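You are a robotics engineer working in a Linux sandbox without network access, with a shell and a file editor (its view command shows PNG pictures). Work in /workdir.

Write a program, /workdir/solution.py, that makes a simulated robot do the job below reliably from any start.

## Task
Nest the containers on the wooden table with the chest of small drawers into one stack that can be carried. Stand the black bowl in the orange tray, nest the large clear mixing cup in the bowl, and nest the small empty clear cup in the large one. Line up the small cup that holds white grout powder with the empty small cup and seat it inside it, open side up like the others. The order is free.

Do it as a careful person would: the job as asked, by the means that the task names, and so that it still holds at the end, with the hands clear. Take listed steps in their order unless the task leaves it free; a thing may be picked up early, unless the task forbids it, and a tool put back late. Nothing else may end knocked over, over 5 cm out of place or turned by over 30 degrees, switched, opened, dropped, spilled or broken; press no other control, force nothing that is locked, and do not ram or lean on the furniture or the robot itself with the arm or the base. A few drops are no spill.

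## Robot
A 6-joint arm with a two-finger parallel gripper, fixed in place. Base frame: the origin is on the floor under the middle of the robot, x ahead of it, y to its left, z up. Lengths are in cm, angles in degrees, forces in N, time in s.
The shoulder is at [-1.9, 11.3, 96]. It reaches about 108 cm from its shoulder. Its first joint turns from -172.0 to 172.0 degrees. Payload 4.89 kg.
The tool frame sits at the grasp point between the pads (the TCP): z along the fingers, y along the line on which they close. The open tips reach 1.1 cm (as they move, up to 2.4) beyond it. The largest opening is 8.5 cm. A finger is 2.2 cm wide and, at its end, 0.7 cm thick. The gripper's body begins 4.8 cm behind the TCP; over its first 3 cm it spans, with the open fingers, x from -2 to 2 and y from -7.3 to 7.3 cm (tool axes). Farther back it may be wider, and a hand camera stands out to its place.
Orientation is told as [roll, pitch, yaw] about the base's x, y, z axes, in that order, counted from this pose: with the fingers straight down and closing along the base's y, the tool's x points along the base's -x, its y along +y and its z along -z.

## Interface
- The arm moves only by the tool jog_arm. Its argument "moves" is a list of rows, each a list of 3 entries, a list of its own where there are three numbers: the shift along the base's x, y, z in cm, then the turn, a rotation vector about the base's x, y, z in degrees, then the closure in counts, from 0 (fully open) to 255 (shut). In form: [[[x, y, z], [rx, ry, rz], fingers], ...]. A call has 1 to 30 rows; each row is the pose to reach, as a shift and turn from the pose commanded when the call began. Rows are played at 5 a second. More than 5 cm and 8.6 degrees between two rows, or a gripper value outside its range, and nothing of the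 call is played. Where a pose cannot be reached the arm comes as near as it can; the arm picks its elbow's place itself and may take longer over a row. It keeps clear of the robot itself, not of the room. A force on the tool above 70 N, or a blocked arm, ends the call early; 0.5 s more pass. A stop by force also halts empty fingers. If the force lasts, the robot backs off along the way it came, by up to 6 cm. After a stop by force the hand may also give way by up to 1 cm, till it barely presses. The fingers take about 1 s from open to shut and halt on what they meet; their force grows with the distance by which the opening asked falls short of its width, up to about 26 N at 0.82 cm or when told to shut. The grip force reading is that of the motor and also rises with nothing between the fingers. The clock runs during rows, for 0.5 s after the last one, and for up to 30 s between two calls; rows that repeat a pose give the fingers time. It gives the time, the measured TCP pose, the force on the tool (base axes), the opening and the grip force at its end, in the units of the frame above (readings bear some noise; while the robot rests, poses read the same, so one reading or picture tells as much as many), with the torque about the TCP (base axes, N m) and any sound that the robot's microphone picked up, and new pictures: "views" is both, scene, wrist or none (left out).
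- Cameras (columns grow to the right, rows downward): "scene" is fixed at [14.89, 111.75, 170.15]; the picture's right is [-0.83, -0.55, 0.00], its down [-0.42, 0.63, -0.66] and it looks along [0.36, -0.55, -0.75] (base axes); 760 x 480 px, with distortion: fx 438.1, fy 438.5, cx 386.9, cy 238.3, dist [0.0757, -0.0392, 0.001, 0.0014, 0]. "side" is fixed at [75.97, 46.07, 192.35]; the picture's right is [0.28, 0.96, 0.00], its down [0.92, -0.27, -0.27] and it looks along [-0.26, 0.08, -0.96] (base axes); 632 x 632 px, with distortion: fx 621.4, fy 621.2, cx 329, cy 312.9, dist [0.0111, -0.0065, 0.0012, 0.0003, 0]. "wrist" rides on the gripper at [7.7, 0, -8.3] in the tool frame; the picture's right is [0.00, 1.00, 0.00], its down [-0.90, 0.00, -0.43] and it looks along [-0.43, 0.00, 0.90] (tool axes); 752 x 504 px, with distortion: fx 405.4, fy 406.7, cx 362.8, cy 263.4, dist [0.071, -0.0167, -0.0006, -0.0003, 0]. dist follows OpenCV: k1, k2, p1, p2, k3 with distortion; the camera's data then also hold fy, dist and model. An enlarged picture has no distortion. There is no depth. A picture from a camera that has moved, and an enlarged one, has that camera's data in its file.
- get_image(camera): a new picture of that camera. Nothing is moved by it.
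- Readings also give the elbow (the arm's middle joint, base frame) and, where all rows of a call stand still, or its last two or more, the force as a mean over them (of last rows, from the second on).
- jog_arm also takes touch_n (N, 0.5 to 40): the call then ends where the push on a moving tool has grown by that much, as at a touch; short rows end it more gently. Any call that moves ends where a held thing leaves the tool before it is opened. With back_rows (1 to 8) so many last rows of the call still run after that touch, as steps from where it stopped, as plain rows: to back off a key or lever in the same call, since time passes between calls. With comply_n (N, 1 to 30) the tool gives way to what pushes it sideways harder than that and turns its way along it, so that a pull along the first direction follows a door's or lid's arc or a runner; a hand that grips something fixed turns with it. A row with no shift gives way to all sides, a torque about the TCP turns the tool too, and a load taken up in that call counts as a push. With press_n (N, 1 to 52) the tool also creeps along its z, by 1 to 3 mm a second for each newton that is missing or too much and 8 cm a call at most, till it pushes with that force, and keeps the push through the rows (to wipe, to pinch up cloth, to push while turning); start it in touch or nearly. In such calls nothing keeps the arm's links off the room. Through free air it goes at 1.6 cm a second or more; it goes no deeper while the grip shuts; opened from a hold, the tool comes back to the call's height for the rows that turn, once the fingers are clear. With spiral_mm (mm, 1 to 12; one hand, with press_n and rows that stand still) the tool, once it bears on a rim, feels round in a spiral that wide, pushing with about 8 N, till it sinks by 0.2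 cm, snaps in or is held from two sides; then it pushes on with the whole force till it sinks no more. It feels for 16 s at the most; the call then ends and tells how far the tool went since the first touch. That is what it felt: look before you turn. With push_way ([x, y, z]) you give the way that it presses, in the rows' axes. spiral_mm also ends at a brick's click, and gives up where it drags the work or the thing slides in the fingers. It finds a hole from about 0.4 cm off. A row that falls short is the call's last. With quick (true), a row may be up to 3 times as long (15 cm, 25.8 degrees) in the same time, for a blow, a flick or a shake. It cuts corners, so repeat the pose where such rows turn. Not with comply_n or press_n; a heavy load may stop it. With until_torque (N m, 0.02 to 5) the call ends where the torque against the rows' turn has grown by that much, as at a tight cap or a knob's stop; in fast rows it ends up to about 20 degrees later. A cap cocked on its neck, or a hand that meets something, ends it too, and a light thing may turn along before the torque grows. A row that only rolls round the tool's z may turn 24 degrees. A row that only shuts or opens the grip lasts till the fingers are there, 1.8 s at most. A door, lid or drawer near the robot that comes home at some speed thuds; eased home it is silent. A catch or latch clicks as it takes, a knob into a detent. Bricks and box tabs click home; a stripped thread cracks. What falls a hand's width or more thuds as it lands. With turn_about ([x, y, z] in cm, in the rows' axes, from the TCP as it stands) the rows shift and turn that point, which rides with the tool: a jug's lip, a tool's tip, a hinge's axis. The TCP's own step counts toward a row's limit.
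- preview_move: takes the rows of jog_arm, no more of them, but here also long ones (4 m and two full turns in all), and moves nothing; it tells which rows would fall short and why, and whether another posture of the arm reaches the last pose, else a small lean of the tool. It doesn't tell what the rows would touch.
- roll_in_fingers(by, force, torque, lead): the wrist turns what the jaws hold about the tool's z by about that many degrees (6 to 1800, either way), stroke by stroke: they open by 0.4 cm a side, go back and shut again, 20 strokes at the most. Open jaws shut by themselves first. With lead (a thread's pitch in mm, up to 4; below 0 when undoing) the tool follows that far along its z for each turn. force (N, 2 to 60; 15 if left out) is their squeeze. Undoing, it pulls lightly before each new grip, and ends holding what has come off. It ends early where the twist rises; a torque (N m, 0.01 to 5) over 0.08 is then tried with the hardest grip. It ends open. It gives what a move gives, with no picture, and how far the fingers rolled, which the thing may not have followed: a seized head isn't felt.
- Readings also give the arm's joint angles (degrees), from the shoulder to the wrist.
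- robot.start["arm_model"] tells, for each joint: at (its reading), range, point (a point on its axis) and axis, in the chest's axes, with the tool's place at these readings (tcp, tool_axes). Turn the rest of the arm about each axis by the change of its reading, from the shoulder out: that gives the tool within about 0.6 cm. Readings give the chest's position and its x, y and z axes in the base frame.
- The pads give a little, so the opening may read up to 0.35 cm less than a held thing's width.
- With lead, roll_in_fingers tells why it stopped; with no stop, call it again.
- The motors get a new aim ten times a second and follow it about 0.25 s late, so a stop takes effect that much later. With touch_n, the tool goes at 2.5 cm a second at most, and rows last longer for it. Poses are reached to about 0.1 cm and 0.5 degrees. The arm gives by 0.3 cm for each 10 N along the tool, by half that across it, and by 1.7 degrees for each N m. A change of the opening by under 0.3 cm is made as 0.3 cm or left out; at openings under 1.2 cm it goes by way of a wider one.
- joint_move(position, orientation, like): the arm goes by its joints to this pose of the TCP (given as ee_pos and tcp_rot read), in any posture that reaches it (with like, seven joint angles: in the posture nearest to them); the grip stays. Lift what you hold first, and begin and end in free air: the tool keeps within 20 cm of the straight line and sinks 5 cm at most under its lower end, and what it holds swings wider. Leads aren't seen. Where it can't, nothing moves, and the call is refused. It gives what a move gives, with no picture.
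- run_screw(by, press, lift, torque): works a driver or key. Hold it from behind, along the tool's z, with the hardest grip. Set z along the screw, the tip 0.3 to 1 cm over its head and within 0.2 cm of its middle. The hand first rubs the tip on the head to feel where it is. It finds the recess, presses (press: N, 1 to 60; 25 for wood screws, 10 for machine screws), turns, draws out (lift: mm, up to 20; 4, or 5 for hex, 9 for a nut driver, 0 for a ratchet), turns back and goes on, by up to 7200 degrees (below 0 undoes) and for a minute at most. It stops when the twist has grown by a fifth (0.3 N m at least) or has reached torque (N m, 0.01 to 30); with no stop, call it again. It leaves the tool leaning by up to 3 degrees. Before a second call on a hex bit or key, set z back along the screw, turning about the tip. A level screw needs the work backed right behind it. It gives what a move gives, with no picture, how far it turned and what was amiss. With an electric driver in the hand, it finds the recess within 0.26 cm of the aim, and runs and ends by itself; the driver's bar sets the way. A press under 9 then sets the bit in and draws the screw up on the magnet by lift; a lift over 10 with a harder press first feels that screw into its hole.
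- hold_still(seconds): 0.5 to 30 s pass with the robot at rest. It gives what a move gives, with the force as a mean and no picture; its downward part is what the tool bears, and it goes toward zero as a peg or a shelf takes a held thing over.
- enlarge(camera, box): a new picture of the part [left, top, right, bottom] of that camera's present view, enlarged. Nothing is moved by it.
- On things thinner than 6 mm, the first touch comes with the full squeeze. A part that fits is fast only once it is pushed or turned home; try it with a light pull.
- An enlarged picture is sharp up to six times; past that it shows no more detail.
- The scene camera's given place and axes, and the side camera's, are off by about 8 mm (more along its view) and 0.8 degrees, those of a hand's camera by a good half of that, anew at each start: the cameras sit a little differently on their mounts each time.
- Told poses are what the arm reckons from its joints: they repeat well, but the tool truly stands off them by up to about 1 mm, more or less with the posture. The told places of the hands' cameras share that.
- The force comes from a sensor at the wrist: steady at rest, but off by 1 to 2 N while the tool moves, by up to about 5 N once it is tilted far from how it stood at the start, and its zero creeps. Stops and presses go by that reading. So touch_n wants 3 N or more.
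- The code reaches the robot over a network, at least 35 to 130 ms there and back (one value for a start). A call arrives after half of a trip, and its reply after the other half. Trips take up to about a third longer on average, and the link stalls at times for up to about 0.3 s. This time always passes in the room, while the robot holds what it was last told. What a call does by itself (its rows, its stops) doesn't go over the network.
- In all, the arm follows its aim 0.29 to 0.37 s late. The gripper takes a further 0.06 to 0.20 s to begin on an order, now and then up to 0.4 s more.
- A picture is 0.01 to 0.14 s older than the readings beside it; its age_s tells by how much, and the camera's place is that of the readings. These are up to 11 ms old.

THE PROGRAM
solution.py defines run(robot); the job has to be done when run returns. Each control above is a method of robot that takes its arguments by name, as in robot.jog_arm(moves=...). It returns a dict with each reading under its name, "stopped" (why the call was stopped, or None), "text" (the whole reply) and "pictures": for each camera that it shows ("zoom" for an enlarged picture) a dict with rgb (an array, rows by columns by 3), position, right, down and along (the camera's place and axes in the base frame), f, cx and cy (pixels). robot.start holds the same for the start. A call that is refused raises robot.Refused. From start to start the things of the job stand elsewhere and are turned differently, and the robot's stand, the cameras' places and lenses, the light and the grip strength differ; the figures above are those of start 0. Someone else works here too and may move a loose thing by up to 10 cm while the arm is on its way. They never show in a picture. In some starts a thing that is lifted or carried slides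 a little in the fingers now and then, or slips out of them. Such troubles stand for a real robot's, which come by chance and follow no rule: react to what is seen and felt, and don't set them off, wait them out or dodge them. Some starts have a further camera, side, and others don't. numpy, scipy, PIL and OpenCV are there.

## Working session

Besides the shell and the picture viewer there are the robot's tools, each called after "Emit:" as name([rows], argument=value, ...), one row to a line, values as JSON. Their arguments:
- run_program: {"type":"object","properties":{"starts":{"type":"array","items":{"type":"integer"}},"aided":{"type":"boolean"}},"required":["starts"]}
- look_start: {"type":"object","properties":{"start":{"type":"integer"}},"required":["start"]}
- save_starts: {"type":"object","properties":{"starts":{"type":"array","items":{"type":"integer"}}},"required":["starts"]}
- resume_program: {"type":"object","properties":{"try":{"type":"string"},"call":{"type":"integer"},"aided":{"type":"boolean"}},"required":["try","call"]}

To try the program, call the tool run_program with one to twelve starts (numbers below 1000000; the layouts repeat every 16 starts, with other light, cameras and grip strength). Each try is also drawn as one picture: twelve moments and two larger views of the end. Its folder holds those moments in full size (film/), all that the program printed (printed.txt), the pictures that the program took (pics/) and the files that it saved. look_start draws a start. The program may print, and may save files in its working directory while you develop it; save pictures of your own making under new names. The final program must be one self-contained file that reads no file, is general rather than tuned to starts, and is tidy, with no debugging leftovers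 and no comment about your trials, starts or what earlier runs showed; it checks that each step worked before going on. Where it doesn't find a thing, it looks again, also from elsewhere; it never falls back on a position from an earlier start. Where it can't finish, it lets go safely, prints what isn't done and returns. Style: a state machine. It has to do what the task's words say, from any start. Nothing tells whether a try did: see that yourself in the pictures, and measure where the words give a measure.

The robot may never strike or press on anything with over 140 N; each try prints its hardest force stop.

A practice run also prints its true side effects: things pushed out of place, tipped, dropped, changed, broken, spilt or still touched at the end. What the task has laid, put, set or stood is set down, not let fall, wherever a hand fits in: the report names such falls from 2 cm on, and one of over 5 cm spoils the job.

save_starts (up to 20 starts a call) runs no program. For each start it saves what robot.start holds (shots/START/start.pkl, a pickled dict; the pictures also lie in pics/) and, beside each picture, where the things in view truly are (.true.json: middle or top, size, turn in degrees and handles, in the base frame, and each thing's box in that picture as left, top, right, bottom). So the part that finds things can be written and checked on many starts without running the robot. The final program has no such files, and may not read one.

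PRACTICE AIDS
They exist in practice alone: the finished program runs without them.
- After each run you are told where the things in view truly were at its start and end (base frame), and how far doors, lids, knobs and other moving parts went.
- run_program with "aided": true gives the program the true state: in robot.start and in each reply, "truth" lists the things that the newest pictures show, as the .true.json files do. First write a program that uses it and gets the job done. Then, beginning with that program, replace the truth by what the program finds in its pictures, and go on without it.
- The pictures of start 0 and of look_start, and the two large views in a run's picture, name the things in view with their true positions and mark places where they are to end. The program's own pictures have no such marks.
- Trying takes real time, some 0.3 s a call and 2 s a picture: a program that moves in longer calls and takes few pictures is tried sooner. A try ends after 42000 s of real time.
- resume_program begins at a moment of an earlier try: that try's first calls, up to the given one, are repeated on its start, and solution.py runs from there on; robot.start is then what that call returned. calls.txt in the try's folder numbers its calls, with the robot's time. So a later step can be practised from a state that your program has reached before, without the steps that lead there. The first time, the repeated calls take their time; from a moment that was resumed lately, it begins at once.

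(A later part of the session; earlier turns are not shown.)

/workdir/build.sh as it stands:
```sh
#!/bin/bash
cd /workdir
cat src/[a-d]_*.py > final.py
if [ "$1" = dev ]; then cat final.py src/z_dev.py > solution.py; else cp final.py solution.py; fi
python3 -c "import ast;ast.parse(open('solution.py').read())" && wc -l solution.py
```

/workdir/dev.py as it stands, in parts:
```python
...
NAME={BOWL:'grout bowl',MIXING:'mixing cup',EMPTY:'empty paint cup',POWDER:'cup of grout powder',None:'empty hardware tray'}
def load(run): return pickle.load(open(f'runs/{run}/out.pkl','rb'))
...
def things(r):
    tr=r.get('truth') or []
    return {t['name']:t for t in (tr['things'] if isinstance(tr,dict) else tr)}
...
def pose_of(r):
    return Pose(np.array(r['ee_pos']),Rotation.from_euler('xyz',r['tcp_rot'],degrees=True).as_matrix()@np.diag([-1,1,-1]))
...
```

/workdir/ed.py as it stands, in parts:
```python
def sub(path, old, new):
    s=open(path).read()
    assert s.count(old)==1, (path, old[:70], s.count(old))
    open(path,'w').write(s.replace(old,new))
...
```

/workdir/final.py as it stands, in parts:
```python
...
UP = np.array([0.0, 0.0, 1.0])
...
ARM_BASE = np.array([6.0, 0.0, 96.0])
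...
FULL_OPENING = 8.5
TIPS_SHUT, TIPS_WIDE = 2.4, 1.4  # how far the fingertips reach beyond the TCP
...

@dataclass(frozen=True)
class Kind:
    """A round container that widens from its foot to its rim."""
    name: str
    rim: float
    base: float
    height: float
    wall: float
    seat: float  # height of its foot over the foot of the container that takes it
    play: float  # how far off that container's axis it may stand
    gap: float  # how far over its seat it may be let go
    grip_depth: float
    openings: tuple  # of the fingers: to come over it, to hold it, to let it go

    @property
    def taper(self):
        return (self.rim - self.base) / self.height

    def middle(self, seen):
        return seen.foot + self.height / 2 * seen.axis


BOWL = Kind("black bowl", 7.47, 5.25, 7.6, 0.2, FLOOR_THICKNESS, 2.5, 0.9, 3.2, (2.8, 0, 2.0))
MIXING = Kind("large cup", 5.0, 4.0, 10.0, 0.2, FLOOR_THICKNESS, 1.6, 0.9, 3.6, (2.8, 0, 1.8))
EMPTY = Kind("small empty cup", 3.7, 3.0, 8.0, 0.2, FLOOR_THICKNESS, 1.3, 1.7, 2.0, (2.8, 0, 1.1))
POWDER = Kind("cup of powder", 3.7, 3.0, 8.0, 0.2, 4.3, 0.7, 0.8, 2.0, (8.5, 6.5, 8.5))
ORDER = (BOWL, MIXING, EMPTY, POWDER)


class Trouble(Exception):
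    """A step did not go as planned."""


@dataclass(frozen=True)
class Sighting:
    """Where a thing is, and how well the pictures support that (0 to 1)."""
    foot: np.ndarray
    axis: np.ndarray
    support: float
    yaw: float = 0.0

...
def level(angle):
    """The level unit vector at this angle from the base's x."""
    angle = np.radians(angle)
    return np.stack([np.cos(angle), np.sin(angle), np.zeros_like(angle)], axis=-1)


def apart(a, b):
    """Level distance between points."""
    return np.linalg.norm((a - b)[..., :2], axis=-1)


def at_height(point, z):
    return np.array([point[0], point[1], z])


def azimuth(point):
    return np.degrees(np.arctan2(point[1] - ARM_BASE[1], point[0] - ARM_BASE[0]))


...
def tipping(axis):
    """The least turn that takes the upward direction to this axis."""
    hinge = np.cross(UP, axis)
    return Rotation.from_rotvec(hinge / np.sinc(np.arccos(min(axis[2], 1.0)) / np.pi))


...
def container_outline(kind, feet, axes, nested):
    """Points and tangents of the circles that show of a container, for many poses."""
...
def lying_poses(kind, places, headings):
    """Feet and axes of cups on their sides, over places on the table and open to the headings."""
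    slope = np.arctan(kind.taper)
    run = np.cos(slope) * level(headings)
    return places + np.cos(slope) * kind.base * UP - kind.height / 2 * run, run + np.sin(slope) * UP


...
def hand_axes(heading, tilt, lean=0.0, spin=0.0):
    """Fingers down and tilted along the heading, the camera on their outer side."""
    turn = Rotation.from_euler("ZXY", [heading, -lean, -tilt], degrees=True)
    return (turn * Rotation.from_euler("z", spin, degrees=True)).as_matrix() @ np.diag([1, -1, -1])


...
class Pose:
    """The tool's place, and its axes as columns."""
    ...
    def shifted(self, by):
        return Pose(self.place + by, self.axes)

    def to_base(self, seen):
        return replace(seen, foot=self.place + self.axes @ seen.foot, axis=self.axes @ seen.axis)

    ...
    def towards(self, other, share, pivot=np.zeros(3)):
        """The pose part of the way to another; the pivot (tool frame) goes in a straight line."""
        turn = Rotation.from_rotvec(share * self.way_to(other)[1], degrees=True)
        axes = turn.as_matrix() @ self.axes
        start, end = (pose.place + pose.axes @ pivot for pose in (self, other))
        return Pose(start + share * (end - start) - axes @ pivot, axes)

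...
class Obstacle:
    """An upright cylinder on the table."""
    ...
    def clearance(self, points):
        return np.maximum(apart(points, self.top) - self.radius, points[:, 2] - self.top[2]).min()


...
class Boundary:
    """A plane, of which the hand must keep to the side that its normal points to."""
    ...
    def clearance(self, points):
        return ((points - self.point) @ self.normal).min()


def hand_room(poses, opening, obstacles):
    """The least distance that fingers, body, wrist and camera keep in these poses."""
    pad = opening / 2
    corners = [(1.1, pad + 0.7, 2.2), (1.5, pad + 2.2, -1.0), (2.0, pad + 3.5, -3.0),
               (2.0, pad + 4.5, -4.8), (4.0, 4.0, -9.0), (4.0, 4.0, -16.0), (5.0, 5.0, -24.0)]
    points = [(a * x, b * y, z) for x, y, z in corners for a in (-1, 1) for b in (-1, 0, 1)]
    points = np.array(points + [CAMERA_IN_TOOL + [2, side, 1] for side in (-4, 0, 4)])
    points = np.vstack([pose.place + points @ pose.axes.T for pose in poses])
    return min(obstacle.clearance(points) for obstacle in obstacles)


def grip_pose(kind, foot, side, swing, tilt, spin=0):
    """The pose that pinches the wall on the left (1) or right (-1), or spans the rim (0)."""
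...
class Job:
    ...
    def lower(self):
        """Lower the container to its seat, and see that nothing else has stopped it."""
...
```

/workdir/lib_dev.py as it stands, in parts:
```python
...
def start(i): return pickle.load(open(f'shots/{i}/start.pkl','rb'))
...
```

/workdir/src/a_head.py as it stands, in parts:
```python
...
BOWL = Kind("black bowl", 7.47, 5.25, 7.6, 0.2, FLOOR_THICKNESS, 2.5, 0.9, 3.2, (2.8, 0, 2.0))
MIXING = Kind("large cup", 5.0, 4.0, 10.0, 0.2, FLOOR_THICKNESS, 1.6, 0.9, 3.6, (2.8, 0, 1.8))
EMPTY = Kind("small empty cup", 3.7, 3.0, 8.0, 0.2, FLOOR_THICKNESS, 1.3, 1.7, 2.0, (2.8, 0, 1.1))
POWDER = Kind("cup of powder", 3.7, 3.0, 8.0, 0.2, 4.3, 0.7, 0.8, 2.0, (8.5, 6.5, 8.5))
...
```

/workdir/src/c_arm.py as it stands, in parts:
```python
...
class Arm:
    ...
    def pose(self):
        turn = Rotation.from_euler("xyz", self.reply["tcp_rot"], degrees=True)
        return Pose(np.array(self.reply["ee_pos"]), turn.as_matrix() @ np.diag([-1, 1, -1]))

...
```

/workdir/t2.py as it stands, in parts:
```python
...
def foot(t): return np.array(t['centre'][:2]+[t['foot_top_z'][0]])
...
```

```bash
cd /workdir && for s in 5 11 3; do echo "=== $s"; grep -n "" runs/016_start$s/log.txt | awk -F: '{print}' | grep -B22 -A14 -m1 "fallen" | cut -c1-190; done
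```

```text
=== 5
48:    large cup sup 0.79 foot [41.99 79.44 88.82] tilt 0.0 | err [-0.01 -0.06 0.02] true tilt 0
49:LOCATE  (call 73, t=137)
50:    small empty cup sup 0.64 foot [80.98 43.23 88.07] tilt 0.0 | err [0.08 0.03 0.07] true tilt 0
51:GRASP  (call 75, t=142)
52:    again small empty cup sup 0.40 foot [80.96 43.28 88.07] tilt 0.0 | err [0.06 0.08 0.07] true tilt 0 shift 0.06
53:    again small empty cup sup 0.39 foot [80.92 43.23 88.07] tilt 0.0 | err [0.02 0.03 0.07] true tilt 0 shift 0.07
54:    Grip(side=1, tilt=30, swing=3, final_swing=3) width 0.72 force 20.8
55:CARRY  (call 82, t=154)
56:    held small empty cup sup 0.43 foot [80.93 43.18 90.96] tilt 1.2 | err [0.04 -0.04 -0.04] true tilt 2 in tool [-3.79 2.79 7.54] w 0.72 depth 1.86
57:    held small empty cup sup 0.46 foot [65.24 68.84 91.11] tilt 0.4 | err [0.03 0.01 0.01] true tilt 1 in tool [-3.73 2.74 7.53] w 0.72 depth 1.91
58:    held small empty cup sup 0.46 foot [65.39 68.73 100.76] tilt 0.4 | err [0.06 -0.06 -0.04] true tilt 1 in tool [-3.71 2.81 7.58] w 0.72 depth 1.86
59:ALIGN  (call 88, t=164)
60:   call 89 stop: stopped in row 7: the held thing left the tool; the commanded pose is now the measured one  [0.30 -2.00 0.20]
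61:align: a move was stopped (stopped in row 7: the held thing left the tool; the commanded pose is now the measured one)
62:RECOVER  (call 89, t=166)
63:CHECK_STACK  (call 91, t=170)
64:    tray sup 0.42 foot [42.18 79.38 88.07] tilt 0.0 | err [0.08 0.08 0.12] true tilt 0
65:    black bowl sup 0.85 foot [42.04 79.23 88.41] tilt 0.0 | err [0.04 -0.07 0.01] true tilt 0
66:    large cup sup 0.79 foot [41.99 79.44 88.82] tilt 0.0 | err [0.09 -0.06 0.02] true tilt 0
67:LOCATE  (call 95, t=176)
68:SURVEY  (call 97, t=179)
69:    cup of powder sup 0.61 foot [87.18 35.89 88.07] tilt 0.0 | err [0.08 -0.01 0.07] true tilt 0
70:    fallen small empty cup sup 0.58 foot [63.50 78.55 91.06] tilt 85.0 | err [-0.08 -0.13 0.11] true tilt 85 yaw 118
71:GRASP_FALLEN  (call 107, t=192)
72:    lying 2 small empty cup sup 0.59 foot [63.52 78.61 91.06] tilt 85.0 | err [-0.06 -0.07 0.11] true tilt 85 yaw 118
73:grasp_fallen: no grip on the fallen small empty cup is within reach
74:RECOVER  (call 111, t=213)
75:CHECK_STACK  (call 111, t=213)
76:    tray sup 0.41 foot [42.18 79.39 88.07] tilt 0.0 | err [0.08 0.09 0.12] true tilt 0
77:    black bowl sup 0.85 foot [42.04 79.24 88.39] tilt 0.0 | err [0.04 -0.06 -0.01] true tilt 0
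78:    large cup sup 0.78 foot [41.98 79.45 88.79] tilt 0.0 | err [0.08 -0.05 -0.01] true tilt 0
79:LOCATE  (call 115, t=220)
80:SURVEY  (call 115, t=220)
81:    cup of powder sup 0.61 foot [87.14 35.89 88.07] tilt 0.0 | err [0.04 -0.01 0.07] true tilt 0
82:    fallen small empty cup sup 0.58 foot [63.50 78.56 91.06] tilt 85.0 | err [-0.07 -0.12 0.11] true tilt 85 yaw 118
83:GRASP_FALLEN  (call 125, t=233)
84:    lying 2 small empty cup sup 0.59 foot [63.50 78.64 91.06] tilt 85.0 | err [-0.07 -0.05 0.11] true tilt 85 yaw 118
=== 11
46:    tray sup 0.46 foot [38.88 82.53 87.92] tilt 0.0 | err [0.08 0.03 -0.03] true tilt 0
47:    black bowl sup 0.86 foot [38.83 82.48 88.26] tilt 0.0 | err [0.03 -0.02 -0.14] true tilt 0
48:    large cup sup 0.79 foot [38.73 82.54 88.75] tilt 0.0 | err [0.03 0.04 -0.05] true tilt 0
49:LOCATE  (call 73, t=131)
50:    small empty cup sup 0.71 foot [72.97 50.99 87.92] tilt 0.0 | err [0.07 -0.01 -0.08] true tilt 0
51:GRASP  (call 75, t=136)
52:    again small empty cup sup 0.46 foot [72.95 51.02 87.92] tilt 0.0 | err [0.05 0.02 -0.08] true tilt 0 shift 0.04
53:    again small empty cup sup 0.44 foot [72.94 51.00 87.92] tilt 0.0 | err [0.04 -0.00 -0.08] true tilt 0 shift 0.02
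54:    Grip(side=1, tilt=30, swing=3, final_swing=3) width 0.73 force 24.7
55:CARRY  (call 82, t=147)
56:    held small empty cup sup 0.44 foot [72.81 51.01 90.85] tilt 0.7 | err [0.07 -0.07 -0.25] true tilt 1 in tool [-3.78 2.74 7.50] w 0.73 depth 1.92
57:   call 85 stop: stopped in row 14: the held thing left the tool; the commanded pose is now the measured one  [0.10 -0.20 -1.10]
58:carry: a move was stopped (stopped in row 14: the held thing left the tool; the commanded pose is now the measured one)
59:RECOVER  (call 85, t=152)
60:   !! moved empty paint cup [57.8, 67.0, 92.9] -> [55.4, 68.3, 91.3] tilt 85 call 87
61:CHECK_STACK  (call 87, t=157)
62:    tray sup 0.47 foot [39.04 82.69 87.92] tilt 0.0 | err [0.24 0.19 -0.03] true tilt 0
63:    black bowl sup 0.87 foot [38.86 82.47 88.25] tilt 0.0 | err [0.06 -0.03 -0.15] true tilt 0
64:    large cup sup 0.78 foot [38.75 82.55 88.74] tilt 0.0 | err [0.05 0.05 -0.06] true tilt 0
65:LOCATE  (call 91, t=162)
66:SURVEY  (call 93, t=166)
67:    cup of powder sup 0.64 foot [76.62 39.42 87.92] tilt 0.0 | err [0.02 0.02 -0.08] true tilt 0
68:    fallen small empty cup sup 0.64 foot [58.90 66.40 90.91] tilt 85.0 | err [-0.03 -0.07 -0.05] true tilt 85 yaw 153
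69:GRASP_FALLEN  (call 103, t=179)
70:    lying 2 small empty cup sup 0.68 foot [58.86 66.42 90.91] tilt 85.0 | err [-0.06 -0.02 -0.05] true tilt 85 yaw 152
71:    lying 2 small empty cup sup 0.35 foot [52.30 70.01 90.91] tilt 85.0 | err [0.17 -0.56 -0.05] true tilt 85 yaw 325
72:    lying 2 small empty cup sup 0.37 foot [58.38 65.56 90.91] tilt 85.0 | err [-0.56 -0.91 -0.05] true tilt 85 yaw 153
73:grasp_fallen: no grip on the fallen small empty cup is within reach
74:RECOVER  (call 107, t=200)
75:CHECK_STACK  (call 107, t=200)
76:    tray sup 0.49 foot [39.14 82.26 87.92] tilt 0.0 | err [0.34 -0.24 -0.03] true tilt 0
77:    black bowl sup 0.87 foot [38.84 82.49 88.27] tilt 0.0 | err [0.04 -0.01 -0.13] true tilt 0
78:    large cup sup 0.79 foot [38.73 82.55 88.75] tilt 0.0 | err [0.03 0.05 -0.05] true tilt 0
79:LOCATE  (call 111, t=207)
80:SURVEY  (call 111, t=207)
81:    cup of powder sup 0.65 foot [76.64 39.38 87.92] tilt 0.0 | err [0.04 -0.02 -0.08] true tilt 0
82:    fallen small empty cup sup 0.63 foot [58.91 66.40 90.91] tilt 85.0 | err [-0.02 -0.05 -0.05] true tilt 85 yaw 152
=== 3
27:    black bowl sup 0.87 foot [32.07 84.70 88.38] tilt 0.0 | err [-0.03 -0.00 -0.02] true tilt 0
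28:LOCATE  (call 46, t=84)
29:    large cup sup 0.69 foot [61.79 57.35 88.08] tilt 0.0 | err [-0.11 0.05 0.08] true tilt 0
30:GRASP  (call 48, t=89)
31:    again large cup sup 0.46 foot [61.89 57.38 88.08] tilt 0.0 | err [-0.01 0.08 0.08] true tilt 0 shift 0.10
32:    again large cup sup 0.49 foot [61.83 57.30 88.08] tilt 0.0 | err [-0.07 -0.00 0.08] true tilt 0 shift 0.10
33:    Grip(side=1, tilt=30, swing=3, final_swing=3) width 0.76 force 42.5
34:CARRY  (call 55, t=101)
35:    held large cup sup 0.59 foot [61.76 57.58 91.01] tilt 0.3 | err [-0.07 -0.02 0.01] true tilt 1 in tool [-4.38 3.54 7.75] w 0.76 depth 3.54
36:    held large cup sup 0.59 foot [55.02 71.92 91.07] tilt 0.0 | err [0.02 0.02 -0.03] true tilt 1 in tool [-4.32 3.54 7.79] w 0.76 depth 3.53
37:    held large cup sup 0.57 foot [55.37 72.41 98.02] tilt 3.5 | err [-0.02 -0.03 -0.09] true tilt 4 in tool [-3.87 3.66 8.05] w 0.72 depth 3.55
38:ALIGN  (call 61, t=109)
39:   call 62 stop: stopped in row 7: the held thing left the tool; the commanded pose is now the measured one  [0.10 0.30 0.70]
40:align: a move was stopped (stopped in row 7: the held thing left the tool; the commanded pose is now the measured one)
41:RECOVER  (call 62, t=111)
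42:CHECK_STACK  (call 64, t=116)
43:    tray sup 0.46 foot [32.22 84.89 88.08] tilt 0.0 | err [0.02 0.09 0.13] true tilt 0
44:    black bowl sup 0.87 foot [32.05 84.71 88.38] tilt 0.0 | err [-0.05 0.01 -0.02] true tilt 0
45:LOCATE  (call 68, t=121)
46:SURVEY  (call 70, t=124)
47:    small empty cup sup 0.56 foot [65.57 44.29 88.08] tilt 0.0 | err [-0.03 -0.01 0.08] true tilt 0
48:    cup of powder sup 0.66 foot [76.51 39.41 88.08] tilt 0.0 | err [-0.09 0.01 0.08] true tilt 0
49:    fallen large cup sup 0.61 foot [52.59 77.66 92.06] tilt 84.3 | err [-0.09 -0.01 0.06] true tilt 84 yaw 104
50:GRASP_FALLEN  (call 80, t=138)
51:    lying 2 large cup sup 0.59 foot [52.64 77.71 92.06] tilt 84.3 | err [-0.02 0.05 0.06] true tilt 84 yaw 103
52:grasp_fallen: no grip on the fallen large cup is within reach
53:RECOVER  (call 84, t=161)
54:CHECK_STACK  (call 84, t=161)
55:    tray sup 0.40 foot [32.15 84.75 88.08] tilt 0.0 | err [-0.05 -0.05 0.13] true tilt 0
56:    black bowl sup 0.88 foot [32.07 84.72 88.38] tilt 0.0 | err [-0.03 0.02 -0.02] true tilt 0
57:LOCATE  (call 88, t=169)
58:SURVEY  (call 88, t=169)
59:    small empty cup sup 0.56 foot [65.56 44.30 88.08] tilt 0.0 | err [-0.04 0.00 0.08] true tilt 0
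60:    cup of powder sup 0.66 foot [76.48 39.42 88.08] tilt 0.0 | err [-0.12 0.02 0.08] true tilt 0
61:    fallen large cup sup 0.62 foot [52.59 77.67 92.06] tilt 84.3 | err [-0.10 0.00 0.06] true tilt 84 yaw 104
62:GRASP_FALLEN  (call 98, t=182)
63:    lying 2 large cup sup 0.59 foot [52.58 77.71 92.06] tilt 84.3 | err [-0.06 0.06 0.06] true tilt 84 yaw 103
```

```bash
cd /workdir && ls runs | tr '\n' ' '; cat dev.py; cat t12.py
```

```text
002_start0 003_start0 004_start6 005_start11 005_start13 005_start14 005_start3 005_start4 005_start8 006_start1 006_start10 006_start12 006_start13 006_start15 006_start2 006_start4 006_start5 006_start7 006_start8 007_start0 008_start0 008_start1 008_start13 008_start2 009_start10 009_start11 009_start12 009_start14 009_start15 009_start3 009_start4 009_start5 009_start6 009_start7 009_start8 009_start9 010_start11 011_start11 012_start11 013_start1 013_start10 013_start11 013_start5 014_start11 015_start1 015_start10 015_start11 015_start5 016_start1 016_start10 016_start11 016_start3 016_start4 016_start5 import pickle,glob,sys,time,numpy as np,cv2
import final
from final import *
np.set_printoptions(precision=2,suppress=True,linewidth=200)
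NAME={BOWL:'grout bowl',MIXING:'mixing cup',EMPTY:'empty paint cup',POWDER:'cup of grout powder',None:'empty hardware tray'}
def load(run): return pickle.load(open(f'runs/{run}/out.pkl','rb'))
def pic(r,cam='wrist'):
    p=dict(r['pictures'][cam]); p['rgb']=cv2.imdecode(p['png'],1); return p
def things(r):
    tr=r.get('truth') or []
    return {t['name']:t for t in (tr['things'] if isinstance(tr,dict) else tr)}
def montage(ims,path,cols=4,s=.62):
    ims=[cv2.resize(i,(int(752*s),int(504*s)),interpolation=cv2.INTER_AREA) for i in ims]
    while len(ims)%cols: ims.append(0*ims[0])
    cv2.imwrite(path,np.vstack([np.hstack(ims[k:k+cols]) for k in range(0,len(ims),cols)])[...,::-1])
def wrist_calls(D,states=None): return [(i+1,e[0],e[3]) for i,e in enumerate(D['log']) if e[1]=='get_image' and 'wrist' in e[3]['pictures'] and (not states or e[0] in states)]
if __name__=='__main__':
    D=load(sys.argv[1]); W=wrist_calls(D)
    if len(sys.argv)==2: print([(c,s) for c,s,r in W])
    else:
        lo,hi=int(sys.argv[2]),int(sys.argv[3]); ims=[]
        for c,s,r in W:
            if lo<=c<=hi and (len(sys.argv)<5 or s in sys.argv[4:]):
                im=pic(r)['rgb'].copy(); cv2.putText(im,f'{c} {s}',(8,30),0,1,(255,255,0),2); ims.append(im)
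        montage(ims,'/tmp/m.png',cols=4 if len(ims)>6 else 3 if len(ims)>4 else 2,s=.55 if len(ims)>6 else .75)
def pose_of(r):
    return Pose(np.array(r['ee_pos']),Rotation.from_euler('xyz',r['tcp_rot'],degrees=True).as_matrix()@np.diag([-1,1,-1]))
def last_pose(D,c):
    for e in D['log'][:c][::-1]:
        if 'ee_pos' in e[3]: return pose_of(e[3])
def draw(view,pts,col=(0,255,0),im=None,s=2):
    if im is None: im=cv2.resize(view.rgb,None,fx=s,fy=s,interpolation=cv2.INTER_CUBIC)
    for u in view.project(pts): cv2.circle(im,tuple(np.round((u+.5)*s-.5).astype(int)),1,col,-1)
    return im
from dev import *
import final
from multiprocessing import Pool
n=level(45.)
def one(a):
    kind,nn,al=a
    place=at_height(nn*n+al*level(135.),88.); tray=at_height(88*n+34*level(135.),88.)
    home=at_height(85*n-8*level(135.),88.)
    obs=[Obstacle(at_height(tray,96 if kind is MIXING else 98.8),10.3),Obstacle(at_height(87*n-28*level(135.),96.),3.7),Boundary(at_height(105.8*n,88),-n),Boundary(place,UP)]
    out=''
    for h in range(0,360,15):
        f,ax=lying_poses(kind,place[None],np.array([float(h)]))
        try:
            t=time.time(); r=choose_righting(kind,Sighting(f[0],ax[0],1,h),home,obs)
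            room=hand_room([r.hover,r.mouth,r.pinch],2.8,obs)
            out+=('F' if r.upright.axes[2,0]<0 else 'S') if room>1 else 'm'
        except Trouble: out+='.'
    return '%-16s n=%d along=%d r=%.0f %s'%(kind.name,nn,al,apart(place,ARM_BASE),out)
if __name__=='__main__':
    print(' '*36+'0     90    180   270')
    with Pool(4) as p: print('\n'.join(p.map(one,[(k,nn,al) for k in (MIXING,EMPTY) for nn in (76,86,94) for al in (2,14)])))
```

```bash
cd /workdir && for d in runs/0*_start*; do [ -f $d/log.txt ] && echo "$(basename $d) slips=$(grep -cE 'call [0-9]+ stop.*left the tool' $d/log.txt) tip=$(grep -E '!! moved.*tilt (8|9|1[0-9][0-9])' $d/log.txt | wc -l) $(tail -1 $d/log.txt | cut -c1-40)"; done | column -c 200
```

```text
bash: column: command not found
```

```bash
cd /workdir && cat > slips.py <<'E'
import glob,pickle,os,sys
import numpy as np
NAMES=['bowl','large','small','powder']
rows={}
for d in sorted(glob.glob('runs/0*_start*')):
    if not os.path.exists(d+'/out.pkl') or d[5:8] in('010','011','012','014'): continue
    D=pickle.load(open(d+'/out.pkl','rb'))
    if not isinstance(D,dict) or 'log' not in D: continue
    out=[];t0=None;k=0
    for i,e in enumerate(D['log']):
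        r=e[3]; j=r.get('_job')
        if not j: continue
        if j['held'] is not None and t0 is None and 'time' in r: t0=r['time'];k+=1
        if j['held'] is None: t0=None
        if e[1]=='jog_arm' and r['stopped'] and 'left the tool' in r['stopped']:
            out.append('%s#%d %s %.1fs'%(NAMES[j['n']],k,e[0],r['time']-t0))
    rows.setdefault(int(d.split('start')[1]),[]).append((d[5:8],out))
for s in sorted(rows): print(s,rows[s])
E
python3 slips.py
```

```text
0 [('007', []), ('008', [])]
1 [('008', ['large#2 carry 5.2s']), ('013', []), ('015', []), ('016', ['small#3 carry 4.3s'])]
2 [('008', [])]
3 [('009', []), ('016', ['large#2 align 8.1s'])]
4 [('009', []), ('016', [])]
5 [('009', ['large#2 carry 2.6s']), ('013', ['small#3 carry 4.0s']), ('015', []), ('016', ['small#3 align 9.9s'])]
6 [('009', [])]
7 [('009', [])]
8 [('009', [])]
9 [('009', [])]
10 [('009', ['small#3 carry 1.8s']), ('013', ['small#3 carry 3.9s', 'small#4 carry 1.8s', 'small#5 carry 4.1s']), ('015', []), ('016', [])]
11 [('009', ['large#2 carry 3.9s']), ('013', []), ('015', []), ('016', ['small#3 carry 3.4s'])]
12 [('009', [])]
13 [('008', [])]
14 [('009', [])]
15 [('009', [])]
```

```bash
cd /workdir && cat > slides.py <<'E'
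import glob,pickle,os,sys
from dev import *
KS=[BOWL,MIXING,EMPTY,POWDER]
for d in sorted(glob.glob('runs/0*_start*'),key=lambda d:(int(d.split('start')[1]),d)):
    if not os.path.exists(d+'/out.pkl') or d[5:8] in('010','011','012','014'): continue
    D=pickle.load(open(d+'/out.pkl','rb'))
    if not isinstance(D,dict) or 'log' not in D: continue
    out=[];prev=None;pose=None;pt=0
    for i,e in enumerate(D['log']):
        r=e[3]; j=r.get('_job')
        if not j: continue
        if 'ee_pos' in r: pose=pose_of(r)
        if j['held'] is None or j['n']>3: prev=None; t0=r.get('time',0); continue
        k=KS[j['n']]; t=things(r).get(NAME[k])
        if t and e[1]=='get_image':
            c=(np.array(t['centre'])-pose.place)@pose.axes
            if prev is not None and np.linalg.norm(c-prev)>.4: out.append('%s %s t=%.1f d=%s'%(k.name[:6],e[0],r.get('time',0)-t0,np.round(c-prev,1)))
            prev=c
    if out: print(d[5:],out)
E
python3 slides.py
```

```text
008_start1 ['black  carry t=-58.3 d=[0.3 0.1 0.7]', 'black  align t=-58.3 d=[-0.3 -0.1  0.6]']
009_start3 ['cup of carry t=-198.8 d=[ 0.5 -0.  -0.2]']
009_start10 ['small  carry t=-196.4 d=[0.3 0.1 0.3]']
015_start10 ['cup of carry t=-203.9 d=[-0.4  0.   0.6]']
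015_start11 ['cup of carry t=-198.4 d=[ 0.4  0.  -0.2]']
008_start13 ['large  carry t=-111.1 d=[0.3 0.1 0.3]', 'large  align t=-111.1 d=[0.5 0.  0.4]', 'cup of carry t=-210.3 d=[ 0.4 -0.1 -0.1]']
```

```bash
cd /workdir && cat ed.py exp_base.py; cat > /tmp/o.py <<'E'
from dev import *
for run in ('016_start4','016_start3'):
    D=load(run); s={}
    for e in D['log']:
        r=e[3]
        if 'grip_width' in r and r['_job']['held'] is None: s.setdefault(e[0],set()).add(round(r['grip_width'],1))
    print(s)
    for e in D['log']:
        if e[0]=='locate' and 'joint angles' in e[3]: print(e[3]['joint angles'])
print(D['log'][0][3].keys())
E
PYTHONPATH=. python3 /tmp/o.py; nproc
```

```text
def sub(path, old, new):
    s=open(path).read()
    assert s.count(old)==1, (path, old[:70], s.count(old))
    open(path,'w').write(s.replace(old,new))
def between(path, a, b, new):
    s=open(path).read(); i=s.index(a); j=s.index(b,i)
    open(path,'w').write(s[:i]+new+s[j:])
A,B,C,D,Z=['/workdir/src/'+n+'.py' for n in ('a_head','b_vision','c_arm','d_job','z_dev')]
import numpy as np, pickle
from scipy.spatial.transform import Rotation as Rot
R0=np.diag([-1.,1,-1]); UP=np.array([0,0,1.])
def rot_of(r): return Rot.from_euler('xyz',r['tcp_rot'],degrees=True).as_matrix()@R0
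def tool_rot(psi,th,phi=0):
    psi,th,phi=np.radians([psi,th,phi])
    h=np.array([np.cos(psi),np.sin(psi),0]); l=np.array([-h[1],h[0],0]); up=np.cos(phi)*UP+np.sin(phi)*l
    z=np.sin(th)*h-np.cos(th)*up; x=np.cos(th)*h+np.sin(th)*up
    return np.column_stack([x,np.cross(z,x),z])
LOG=[]
class A:
    def __init__(s,robot): s.r=robot; s.last=robot.start; s.g=0; s.T={}; s.note(robot.start,'start')
    def note(s,r,tag):
        s.last=r; LOG.append((tag,r))
        tr=r.get('truth') or []
        for t in (tr['things'] if isinstance(tr,dict) else tr): s.T[t['name']]=t
        if not tag.startswith('_'): print(tag,r['ee_pos'],'q',r['joint angles'][3],r['joint angles'][6],'F',r['contact_force'],r['ft_torque'],'w',r['grip_width'],r['gripper_force'],r['stopped'])
    def go(s,p,R,tag,views='none',step=3,**k):
        p0=np.array(s.last['ee_pos']); Rn=rot_of(s.last)
        d=np.array(p)-p0; w=Rot.from_matrix(R@Rn.T).as_rotvec(degrees=True)
        n=int(max(np.ceil(np.linalg.norm(d)/step),np.ceil(np.linalg.norm(w)/7),1)); n=min(n,28)
        rows=[[list(d*i/n),list(w*i/n),s.g] for i in list(range(1,n+1))+[n,n]]
        s.note(s.r.jog_arm(moves=rows,views=views,**k),tag)
    def grip(s,g,tag,views='none'):
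        s.g=g; s.note(s.r.jog_arm(moves=[[[0,0,0],[0,0,0],g]]*4,views=views),tag)
    def show(s,n): t=s.T[n]; print('     ',n,t['centre'],t['tilt'],t['yaw'],t['foot_top_z'])
SH={'grout bowl':(7.5,5.25,7.6,.3,2.5),'mixing cup':(5,4,10,.2,2.0),'empty paint cup':(3.7,3,8,.2,1.4),'cup of grout powder':(3.7,3,8,.2,1.4)}
def pinch(n,foot,th):
    rt,rb,H,t,d=SH[n]; phi=np.arctan((rt-rb)/H)
    psi=np.degrees(np.arctan2(foot[1],foot[0]-6))+3
    R=tool_rot(psi,th,np.degrees(phi)); l=np.array([-np.sin(np.radians(psi)),np.cos(np.radians(psi)),0])
    P=foot+l*(rt-t/2-d/2*np.tan(phi)-.1)+UP*(H-d/2)
    return P+R[:,2]*(d/2/np.cos(np.radians(th))-2.4),R,l
2Traceback (most recent call last):
  File "/tmp/o.py", line 1, in <module>
    from dev import *
  File "/workdir/dev.py", line 1, in <module>
    import pickle,glob,sys,time,numpy as np,cv2
ModuleNotFoundError: No module named 'cv2'
```

```bash
cd /workdir && python3 dev.py 016_start3 60 84 && cp /tmp/m.png /tmp/m1.png; ls runs/016_start3 runs/016_start3/film | head -40
```

```text
runs/016_start3:
calls.txt
film
film.png
log.txt
out.pkl
pics
printed.txt
solution.py

runs/016_start3/film:
00_0s.png
01_25s.png
02_59s.png
03_94s.png
04_121s.png
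05_169s.png
06_247s.png
07_333s.png
08_420s.png
09_610s.png
10_770s.png
11_946s.png
```

View /tmp/m1.png

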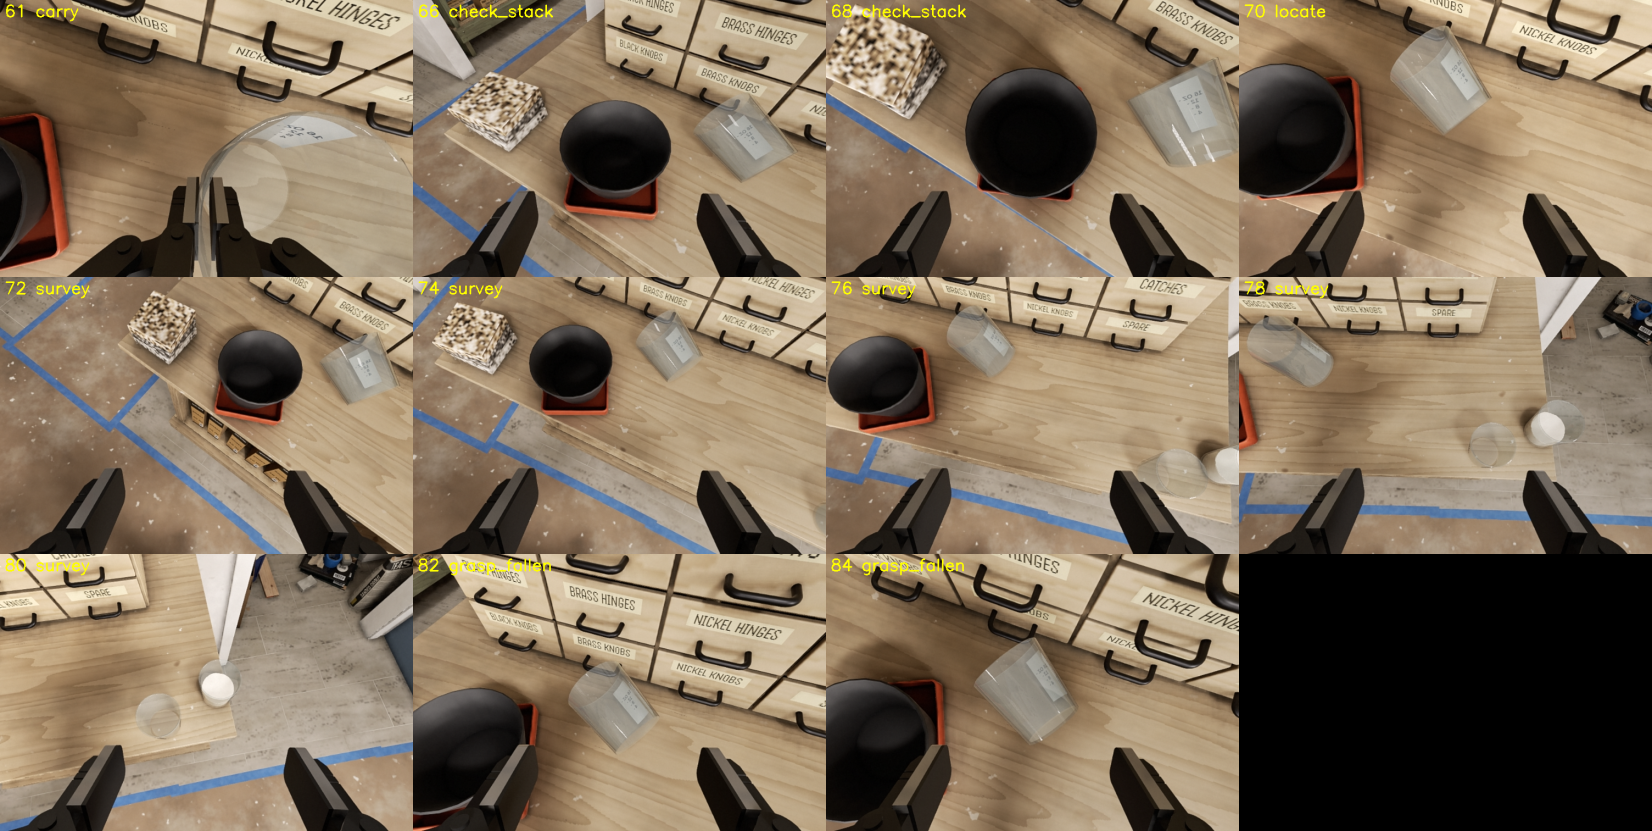

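```bash
cd /workdir && cp /tmp/o.py o_.py && python3 o_.py; rm o_.py; rm -rf src_v3; cp -r src src_v3; grep -c . runs/016_start3/calls.txt; sed -n 60,86p runs/016_start3/calls.txt | cut -c1-120
```

```text
{'calibrate': {8.5}, 'locate': {8.5}, 'grasp': {0.7, 0.8, 2.8, 7.3, 8.5}, 'release': {8.5, 1.8, 2.0, 1.1}, 'check_stack': {8.5}, 'retreat': {8.5}}
[37.4, 28.7, 0.0, 73.3, 133.0, 81.8, 167.2]
[25.3, 21.9, 0.0, 83.3, 136.2, 81.5, 166.2]
[19.9, 35.2, 0.0, 62.9, 129.1, 82.1, 167.4]
[12.1, 30.2, 0.0, 70.9, 132.1, 82.3, 167.0]
{'calibrate': {8.5}, 'locate': {8.5}, 'grasp': {0.5, 0.8, 2.8}, 'release': {2.0}, 'check_stack': {8.5}, 'recover': {1.8}, 'survey': {8.5}, 'grasp_fallen': {8.5}, 'retreat': {8.5}}
[43.1, 16.5, 0.0, 90.7, 138.0, 81.2, 165.7]
[32.2, 18.1, 0.0, 88.2, 136.8, 81.3, 165.4]
[48.9, 27.7, 0.0, 74.9, 133.9, 82.1, 166.8]
dict_keys(['stopped', 'text', 'time', 'ee_pos', 'tcp_rot', 'contact_force', 'mean force', 'ft_torque', 'grip_width', 'gripper_force', 'joint angles', 'elbow', "joints allow a turn about the tool's z of", 'chest position', 'chest axes', 'truth', 'pictures', '_job'])
427
60 108.9 s jog_arm
61 109.0 s get_image
62 111.1 s jog_arm
63 113.0 s jog_arm
64 116.1 s jog_arm
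65 118.6 s jog_arm
66 118.7 s get_image
67 121.0 s jog_arm
68 121.1 s get_image
69 124.2 s jog_arm
70 124.3 s get_image
71 128.0 s jog_arm
72 128.1 s get_image
73 130.4 s jog_arm
74 130.5 s get_image
75 132.8 s jog_arm
76 132.9 s get_image
77 135.2 s jog_arm
78 135.3 s get_image
79 137.7 s jog_arm
80 137.7 s get_image
81 158.8 s jog_arm
82 158.9 s get_image
83 161.3 s jog_arm
84 161.3 s get_image
85 166.2 s jog_arm
86 166.3 s get_image
```

```bash
cd /workdir && cat > e1.py <<'E'
from ed import *
s=open(C).read()
i=s.index('@dataclass(frozen=True)\nclass Righting:')
s=s[:i]+'''@dataclass(frozen=True)
class Rescue:
    """How a fallen cup is taken, and then brought to a better pose."""
    entry: Pose
    grip: Pose
    openings: tuple
    way: tuple
    outcome: Sighting


def laid_over(pose, seen):
    """A grip on the standing cup, carried over to the cup as it lies."""
    turn = tipping(seen.axis).as_matrix()
    return Pose(seen.foot + turn @ (pose.place - seen.foot), turn @ pose.axes)


def ways_to_stand_up(kind, seen, home):
    """Pinch the wall at the mouth, turn the cup upright in the air and bring it home."""
    lift = (np.hypot(kind.rim, kind.height / 2) + 2.5 - kind.base) * UP
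    aloft = kind.middle(seen) + lift - kind.height / 2 * UP
    for side, around, tilt, spin in product((1, -1), range(0, 360, 10), (35, 42, 50), (0, 180)):
        grip = laid_over(grip_pose(kind, seen.foot, side, around, tilt, spin), seen)
        entry = grip.backed((kind.grip_depth + 2) / np.cos(np.radians(tilt)))
        for swing in (-50, -20, 15, 50) if grip.axes[2, 2] < -0.3 else ():
            upright = grip_pose(kind, aloft, side, swing, tilt, spin)
            way = grip.shifted(lift), upright, upright.shifted(at_height(home - aloft, 0))
            yield tilt, Rescue(entry, grip, kind.openings, way, Sighting(home, UP, 0.0))


def ways_to_turn_round(kind, seen, places):
    """Span the cup near its foot, and lay it in the open with its mouth toward the robot."""
    height = min(kind.height / 2, (FULL_OPENING / 2 - 0.12 - kind.base) / kind.taper)
    openings = FULL_OPENING, 2 * (kind.base + height * kind.taper) - 0.8, FULL_OPENING
    middle = at_height(kind.middle(seen), places[0][2])
    for roll, tilt, spin in product(range(-30, 31, 10), (85, 100, 115, 130), (0, 180)):
        axes = hand_axes(seen.yaw + roll, tilt, spin=spin)
        grip = laid_over(Pose(seen.foot + (height - 1.1) * UP, axes).backed(0.5), seen)
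        lifted = grip.shifted(1.5 * UP)
        for place, aside in product(places, range(-60, 61, 15)):
            heading = azimuth(place) + 180 + aside
            turn = Rotation.from_euler("z", heading - seen.yaw, degrees=True).as_matrix()
            turned = Pose(place + turn @ (lifted.place - middle), turn @ lifted.axes)
            way = lifted, lifted.shifted(place - middle), turned
            outcome = Sighting(*lying_poses(kind, place, heading), 0.0, heading)
            cost = 100 + 0.5 * (abs(roll) + abs(tilt - 100) + abs(aside))
            yield cost, Rescue(grip.backed(kind.base + 2.5), grip, openings, way, outcome)


def choose_rescue(kind, seen, candidates, obstacles):
    """The easiest of the ways to take a fallen cup that is within reach and has room."""
    body = container_outline(kind, seen.foot[None], seen.axis[None], nested=False)[0][0]
    things = [obstacle for obstacle in obstacles if isinstance(obstacle, Obstacle)]
    squeeze = min(0.5, *(thing.clearance(body) - 0.3 for thing in things))
    best, least = None, np.inf
    for cost, plan in sorted(candidates, key=lambda candidate: candidate[0]):
        stops = [plan.entry.shifted(10 * UP), plan.entry, plan.grip, *plan.way]
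        if cost >= least or not all(pose.reachable for pose in stops):
            continue
        pivot = (kind.middle(seen) - plan.grip.place) @ plan.grip.axes
        way = [start.towards(end, share, pivot) for start, end in zip(stops[2:], stops[3:])
               for share in np.linspace(0, 1, 9)]
        room = hand_room(stops + way, plan.openings[0], obstacles)
        in_tool = (body - plan.grip.place) @ plan.grip.axes
        swept = np.vstack([pose.place + in_tool @ pose.axes.T for pose in way])
        cost += 20 * max(1.5 - room, 0)
        if (room > 0 and cost < least and all(pose.reachable for pose in way)
                and all(thing.clearance(swept) > squeeze for thing in things)):
            best, least = plan, cost
    if not best:
        raise Trouble(f"no grip on the fallen {kind.name} is within reach")
    return best
'''
open(C,'w').write(s)
sub(C,'''    def to_base(self, seen):''','''    def backed(self, distance):
        return self.shifted(-distance * self.axes[:, 2])

    def to_base(self, seen):''')
sub(C,'''    corners = [(1.1, pad + 0.7, 2.2), (1.5, pad + 2.2, -1.0), (2.0, pad + 3.5, -3.0),
               (2.0, pad + 4.5, -4.8), (4.0, 4.0, -9.0), (4.0, 4.0, -16.0), (5.0, 5.0, -24.0)]''',
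'''    tips = TIPS_SHUT if opening < FULL_OPENING else TIPS_WIDE
    corners = [(1.1, pad + 0.7, tips), (1.5, pad + 2.0, -1.0), (2.0, pad + 3.0, -3.0), (2.0, 7.3, -5.5),
               (4.0, 4.5, -9.0), (4.0, 4.0, -13.0), (4.0, 4.0, -18.0), (5.0, 5.0, -24.0)]''')
E
python3 e1.py && ./build.sh && cat > t12.py <<'E'
from dev import *
import final
from multiprocessing import Pool
n=level(45.); al_=level(135.)
def one(a):
    kind,H,d,al=a   # H: handle plane, d: distance from handles, al: distance from stack along
    place=at_height((H-d)*n+(34-al)*al_,88.); tray=at_height((H-18)*n+34*al_,88.)
    home=at_height((H-20)*n+(-4 if kind is MIXING else -17)*al_,88.)
    obs=[Obstacle(at_height(tray,90.5),10.3),Obstacle(at_height(tray,96),7.5),Obstacle(at_height((H-20)*n-28*al_,96.),3.7),Boundary(at_height(H*n,88),-n),Boundary(place,UP)]
    obs.append(Obstacle(at_height(tray,98.8),5) if kind is EMPTY else Obstacle(at_height((H-20)*n-17*al_,96.),3.7))
    places=[at_height((H-l)*n+(34-s)*al_,88.) for l in (16,20) for s in (26,32)]
    out='';t=time.time()
    for h in range(0,360,15):
        f,ax=lying_poses(kind,place,float(h)); seen=Sighting(f,ax,1,h)
        try:
            r=choose_rescue(kind,seen,[*ways_to_stand_up(kind,seen,home),*ways_to_turn_round(kind,seen,places)],obs)
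            room=hand_room([r.entry,r.grip],r.openings[0],obs)
            c='T' if r.outcome.tilt>5 else 'F' if r.way[-1].axes[2,0]<0 else 'S'
            out+=c if room>.8 else c.lower()
        except Trouble: out+='.'
    return '%-16s H=%d d=%2d along=%d r=%3.0f %s %.1fs'%(kind.name,H,d,al,apart(place,ARM_BASE),out,(time.time()-t)/24)
if __name__=='__main__':
    print(' '*43+'0     90    180   270')
    with Pool(2) as p: print('\n'.join(p.map(one,[(k,H,d,al) for k in (MIXING,EMPTY) for H in (107,) for d in (6,12,17,24) for al in (15,22,30)])))
E
time python3 t12.py; grep -h "drawers" runs/016_*/log.txt | cut -c1-120
```

```text
1222 solution.py
                                           0     90    180   270
large cup        H=107 d= 6 along=15 r=100 tTTTTTTTTt............tt 0.4s
large cup        H=107 d= 6 along=22 r= 98 TTTTtTTTTt...........ttT 0.4s
large cup        H=107 d= 6 along=30 r= 97 TTTtTTTTTt...........ttT 0.4s
large cup        H=107 d=12 along=15 r= 94 tttTTTTTTTTtt.........tt 0.5s
large cup        H=107 d=12 along=22 r= 92 TTTTTTTTTTTtt......ttTTT 0.4s
large cup        H=107 d=12 along=30 r= 91 TTTtTTTTTTTTt......tTTTT 0.5s
large cup        H=107 d=17 along=15 r= 89 .tTTTTTTTTTTTt........tt 0.5s
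large cup        H=107 d=17 along=22 r= 87 TTTTTTTTTTTTTt....tTTTTT 0.5s
large cup        H=107 d=17 along=30 r= 86 TTTtTTTTTTTTTt....tTTTTT 0.5s
large cup        H=107 d=24 along=15 r= 82 TTTTTTTTTTTTTTT....ttttt 0.5s
large cup        H=107 d=24 along=22 r= 80 TTTTTTTTTTTTTTT..TTTTTTT 0.5s
large cup        H=107 d=24 along=30 r= 79 TTTtTTTTTTTTTTT.TTTTTTTT 0.5s
small empty cup  H=107 d= 6 along=15 r=100 ..tTTTTTt............... 0.5s
small empty cup  H=107 d= 6 along=22 r= 98 ttTTTTttt..............t 0.5s
small empty cup  H=107 d= 6 along=30 r= 97 ttTtTtttt..............t 0.5s
small empty cup  H=107 d=12 along=15 r= 94 tTttttTTtttt.........ttt 0.5s
small empty cup  H=107 d=12 along=22 r= 92 TTTTTTTTTtttt.......tttT 0.5s
small empty cup  H=107 d=12 along=30 r= 91 TTTtTTTTTtttt......ttttT 0.5s
small empty cup  H=107 d=17 along=15 r= 89 ttttttTTTTTttt.....tttTT 0.6s
small empty cup  H=107 d=17 along=22 r= 87 TTTTTTTTTTTTTtt...ttTTTT 0.5s
small empty cup  H=107 d=17 along=30 r= 86 TTTtTTTTTTTTTtt..tTTTTTT 0.5s
small empty cup  H=107 d=24 along=15 r= 82 ttTTTTTTTTTTTTt.tTTTTTTt 0.5s
small empty cup  H=107 d=24 along=22 r= 80 TTTTTTTTTTTTTTTTTTTTTTTT 0.4s
small empty cup  H=107 d=24 along=30 r= 79 TTTtTTTTTTTTTTTtTTTTTTTT 0.5s
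    mount [0.16 -0.20 -0.73 -0.35 -0.16 0.01] table 88.18 drawers [-0.70 -0.71 -0.00] 13.8
    mount [-0.09 -0.17 0.18 0.20 0.13 -0.02] table 88.00 drawers [-0.71 -0.71 -0.00] 14.0
    mount [0.21 0.08 -0.54 -0.06 -0.01 0.19] table 87.92 drawers [-0.70 -0.71 -0.00] 15.0
    mount [-0.29 -0.23 -0.10 0.24 -0.13 -0.76] table 88.08 drawers [-0.70 -0.72 -0.00] 17.8
    mount [-0.26 -0.30 -0.18 0.18 0.16 0.20] table 88.03 drawers [-0.71 -0.70 -0.00] 17.5
    mount [-0.51 -0.23 -0.65 0.01 -0.09 -0.03] table 88.07 drawers [-0.71 -0.71 -0.00] 20.1
real	2m18.700s
user	4m34.011s
sys	0m0.108s
```

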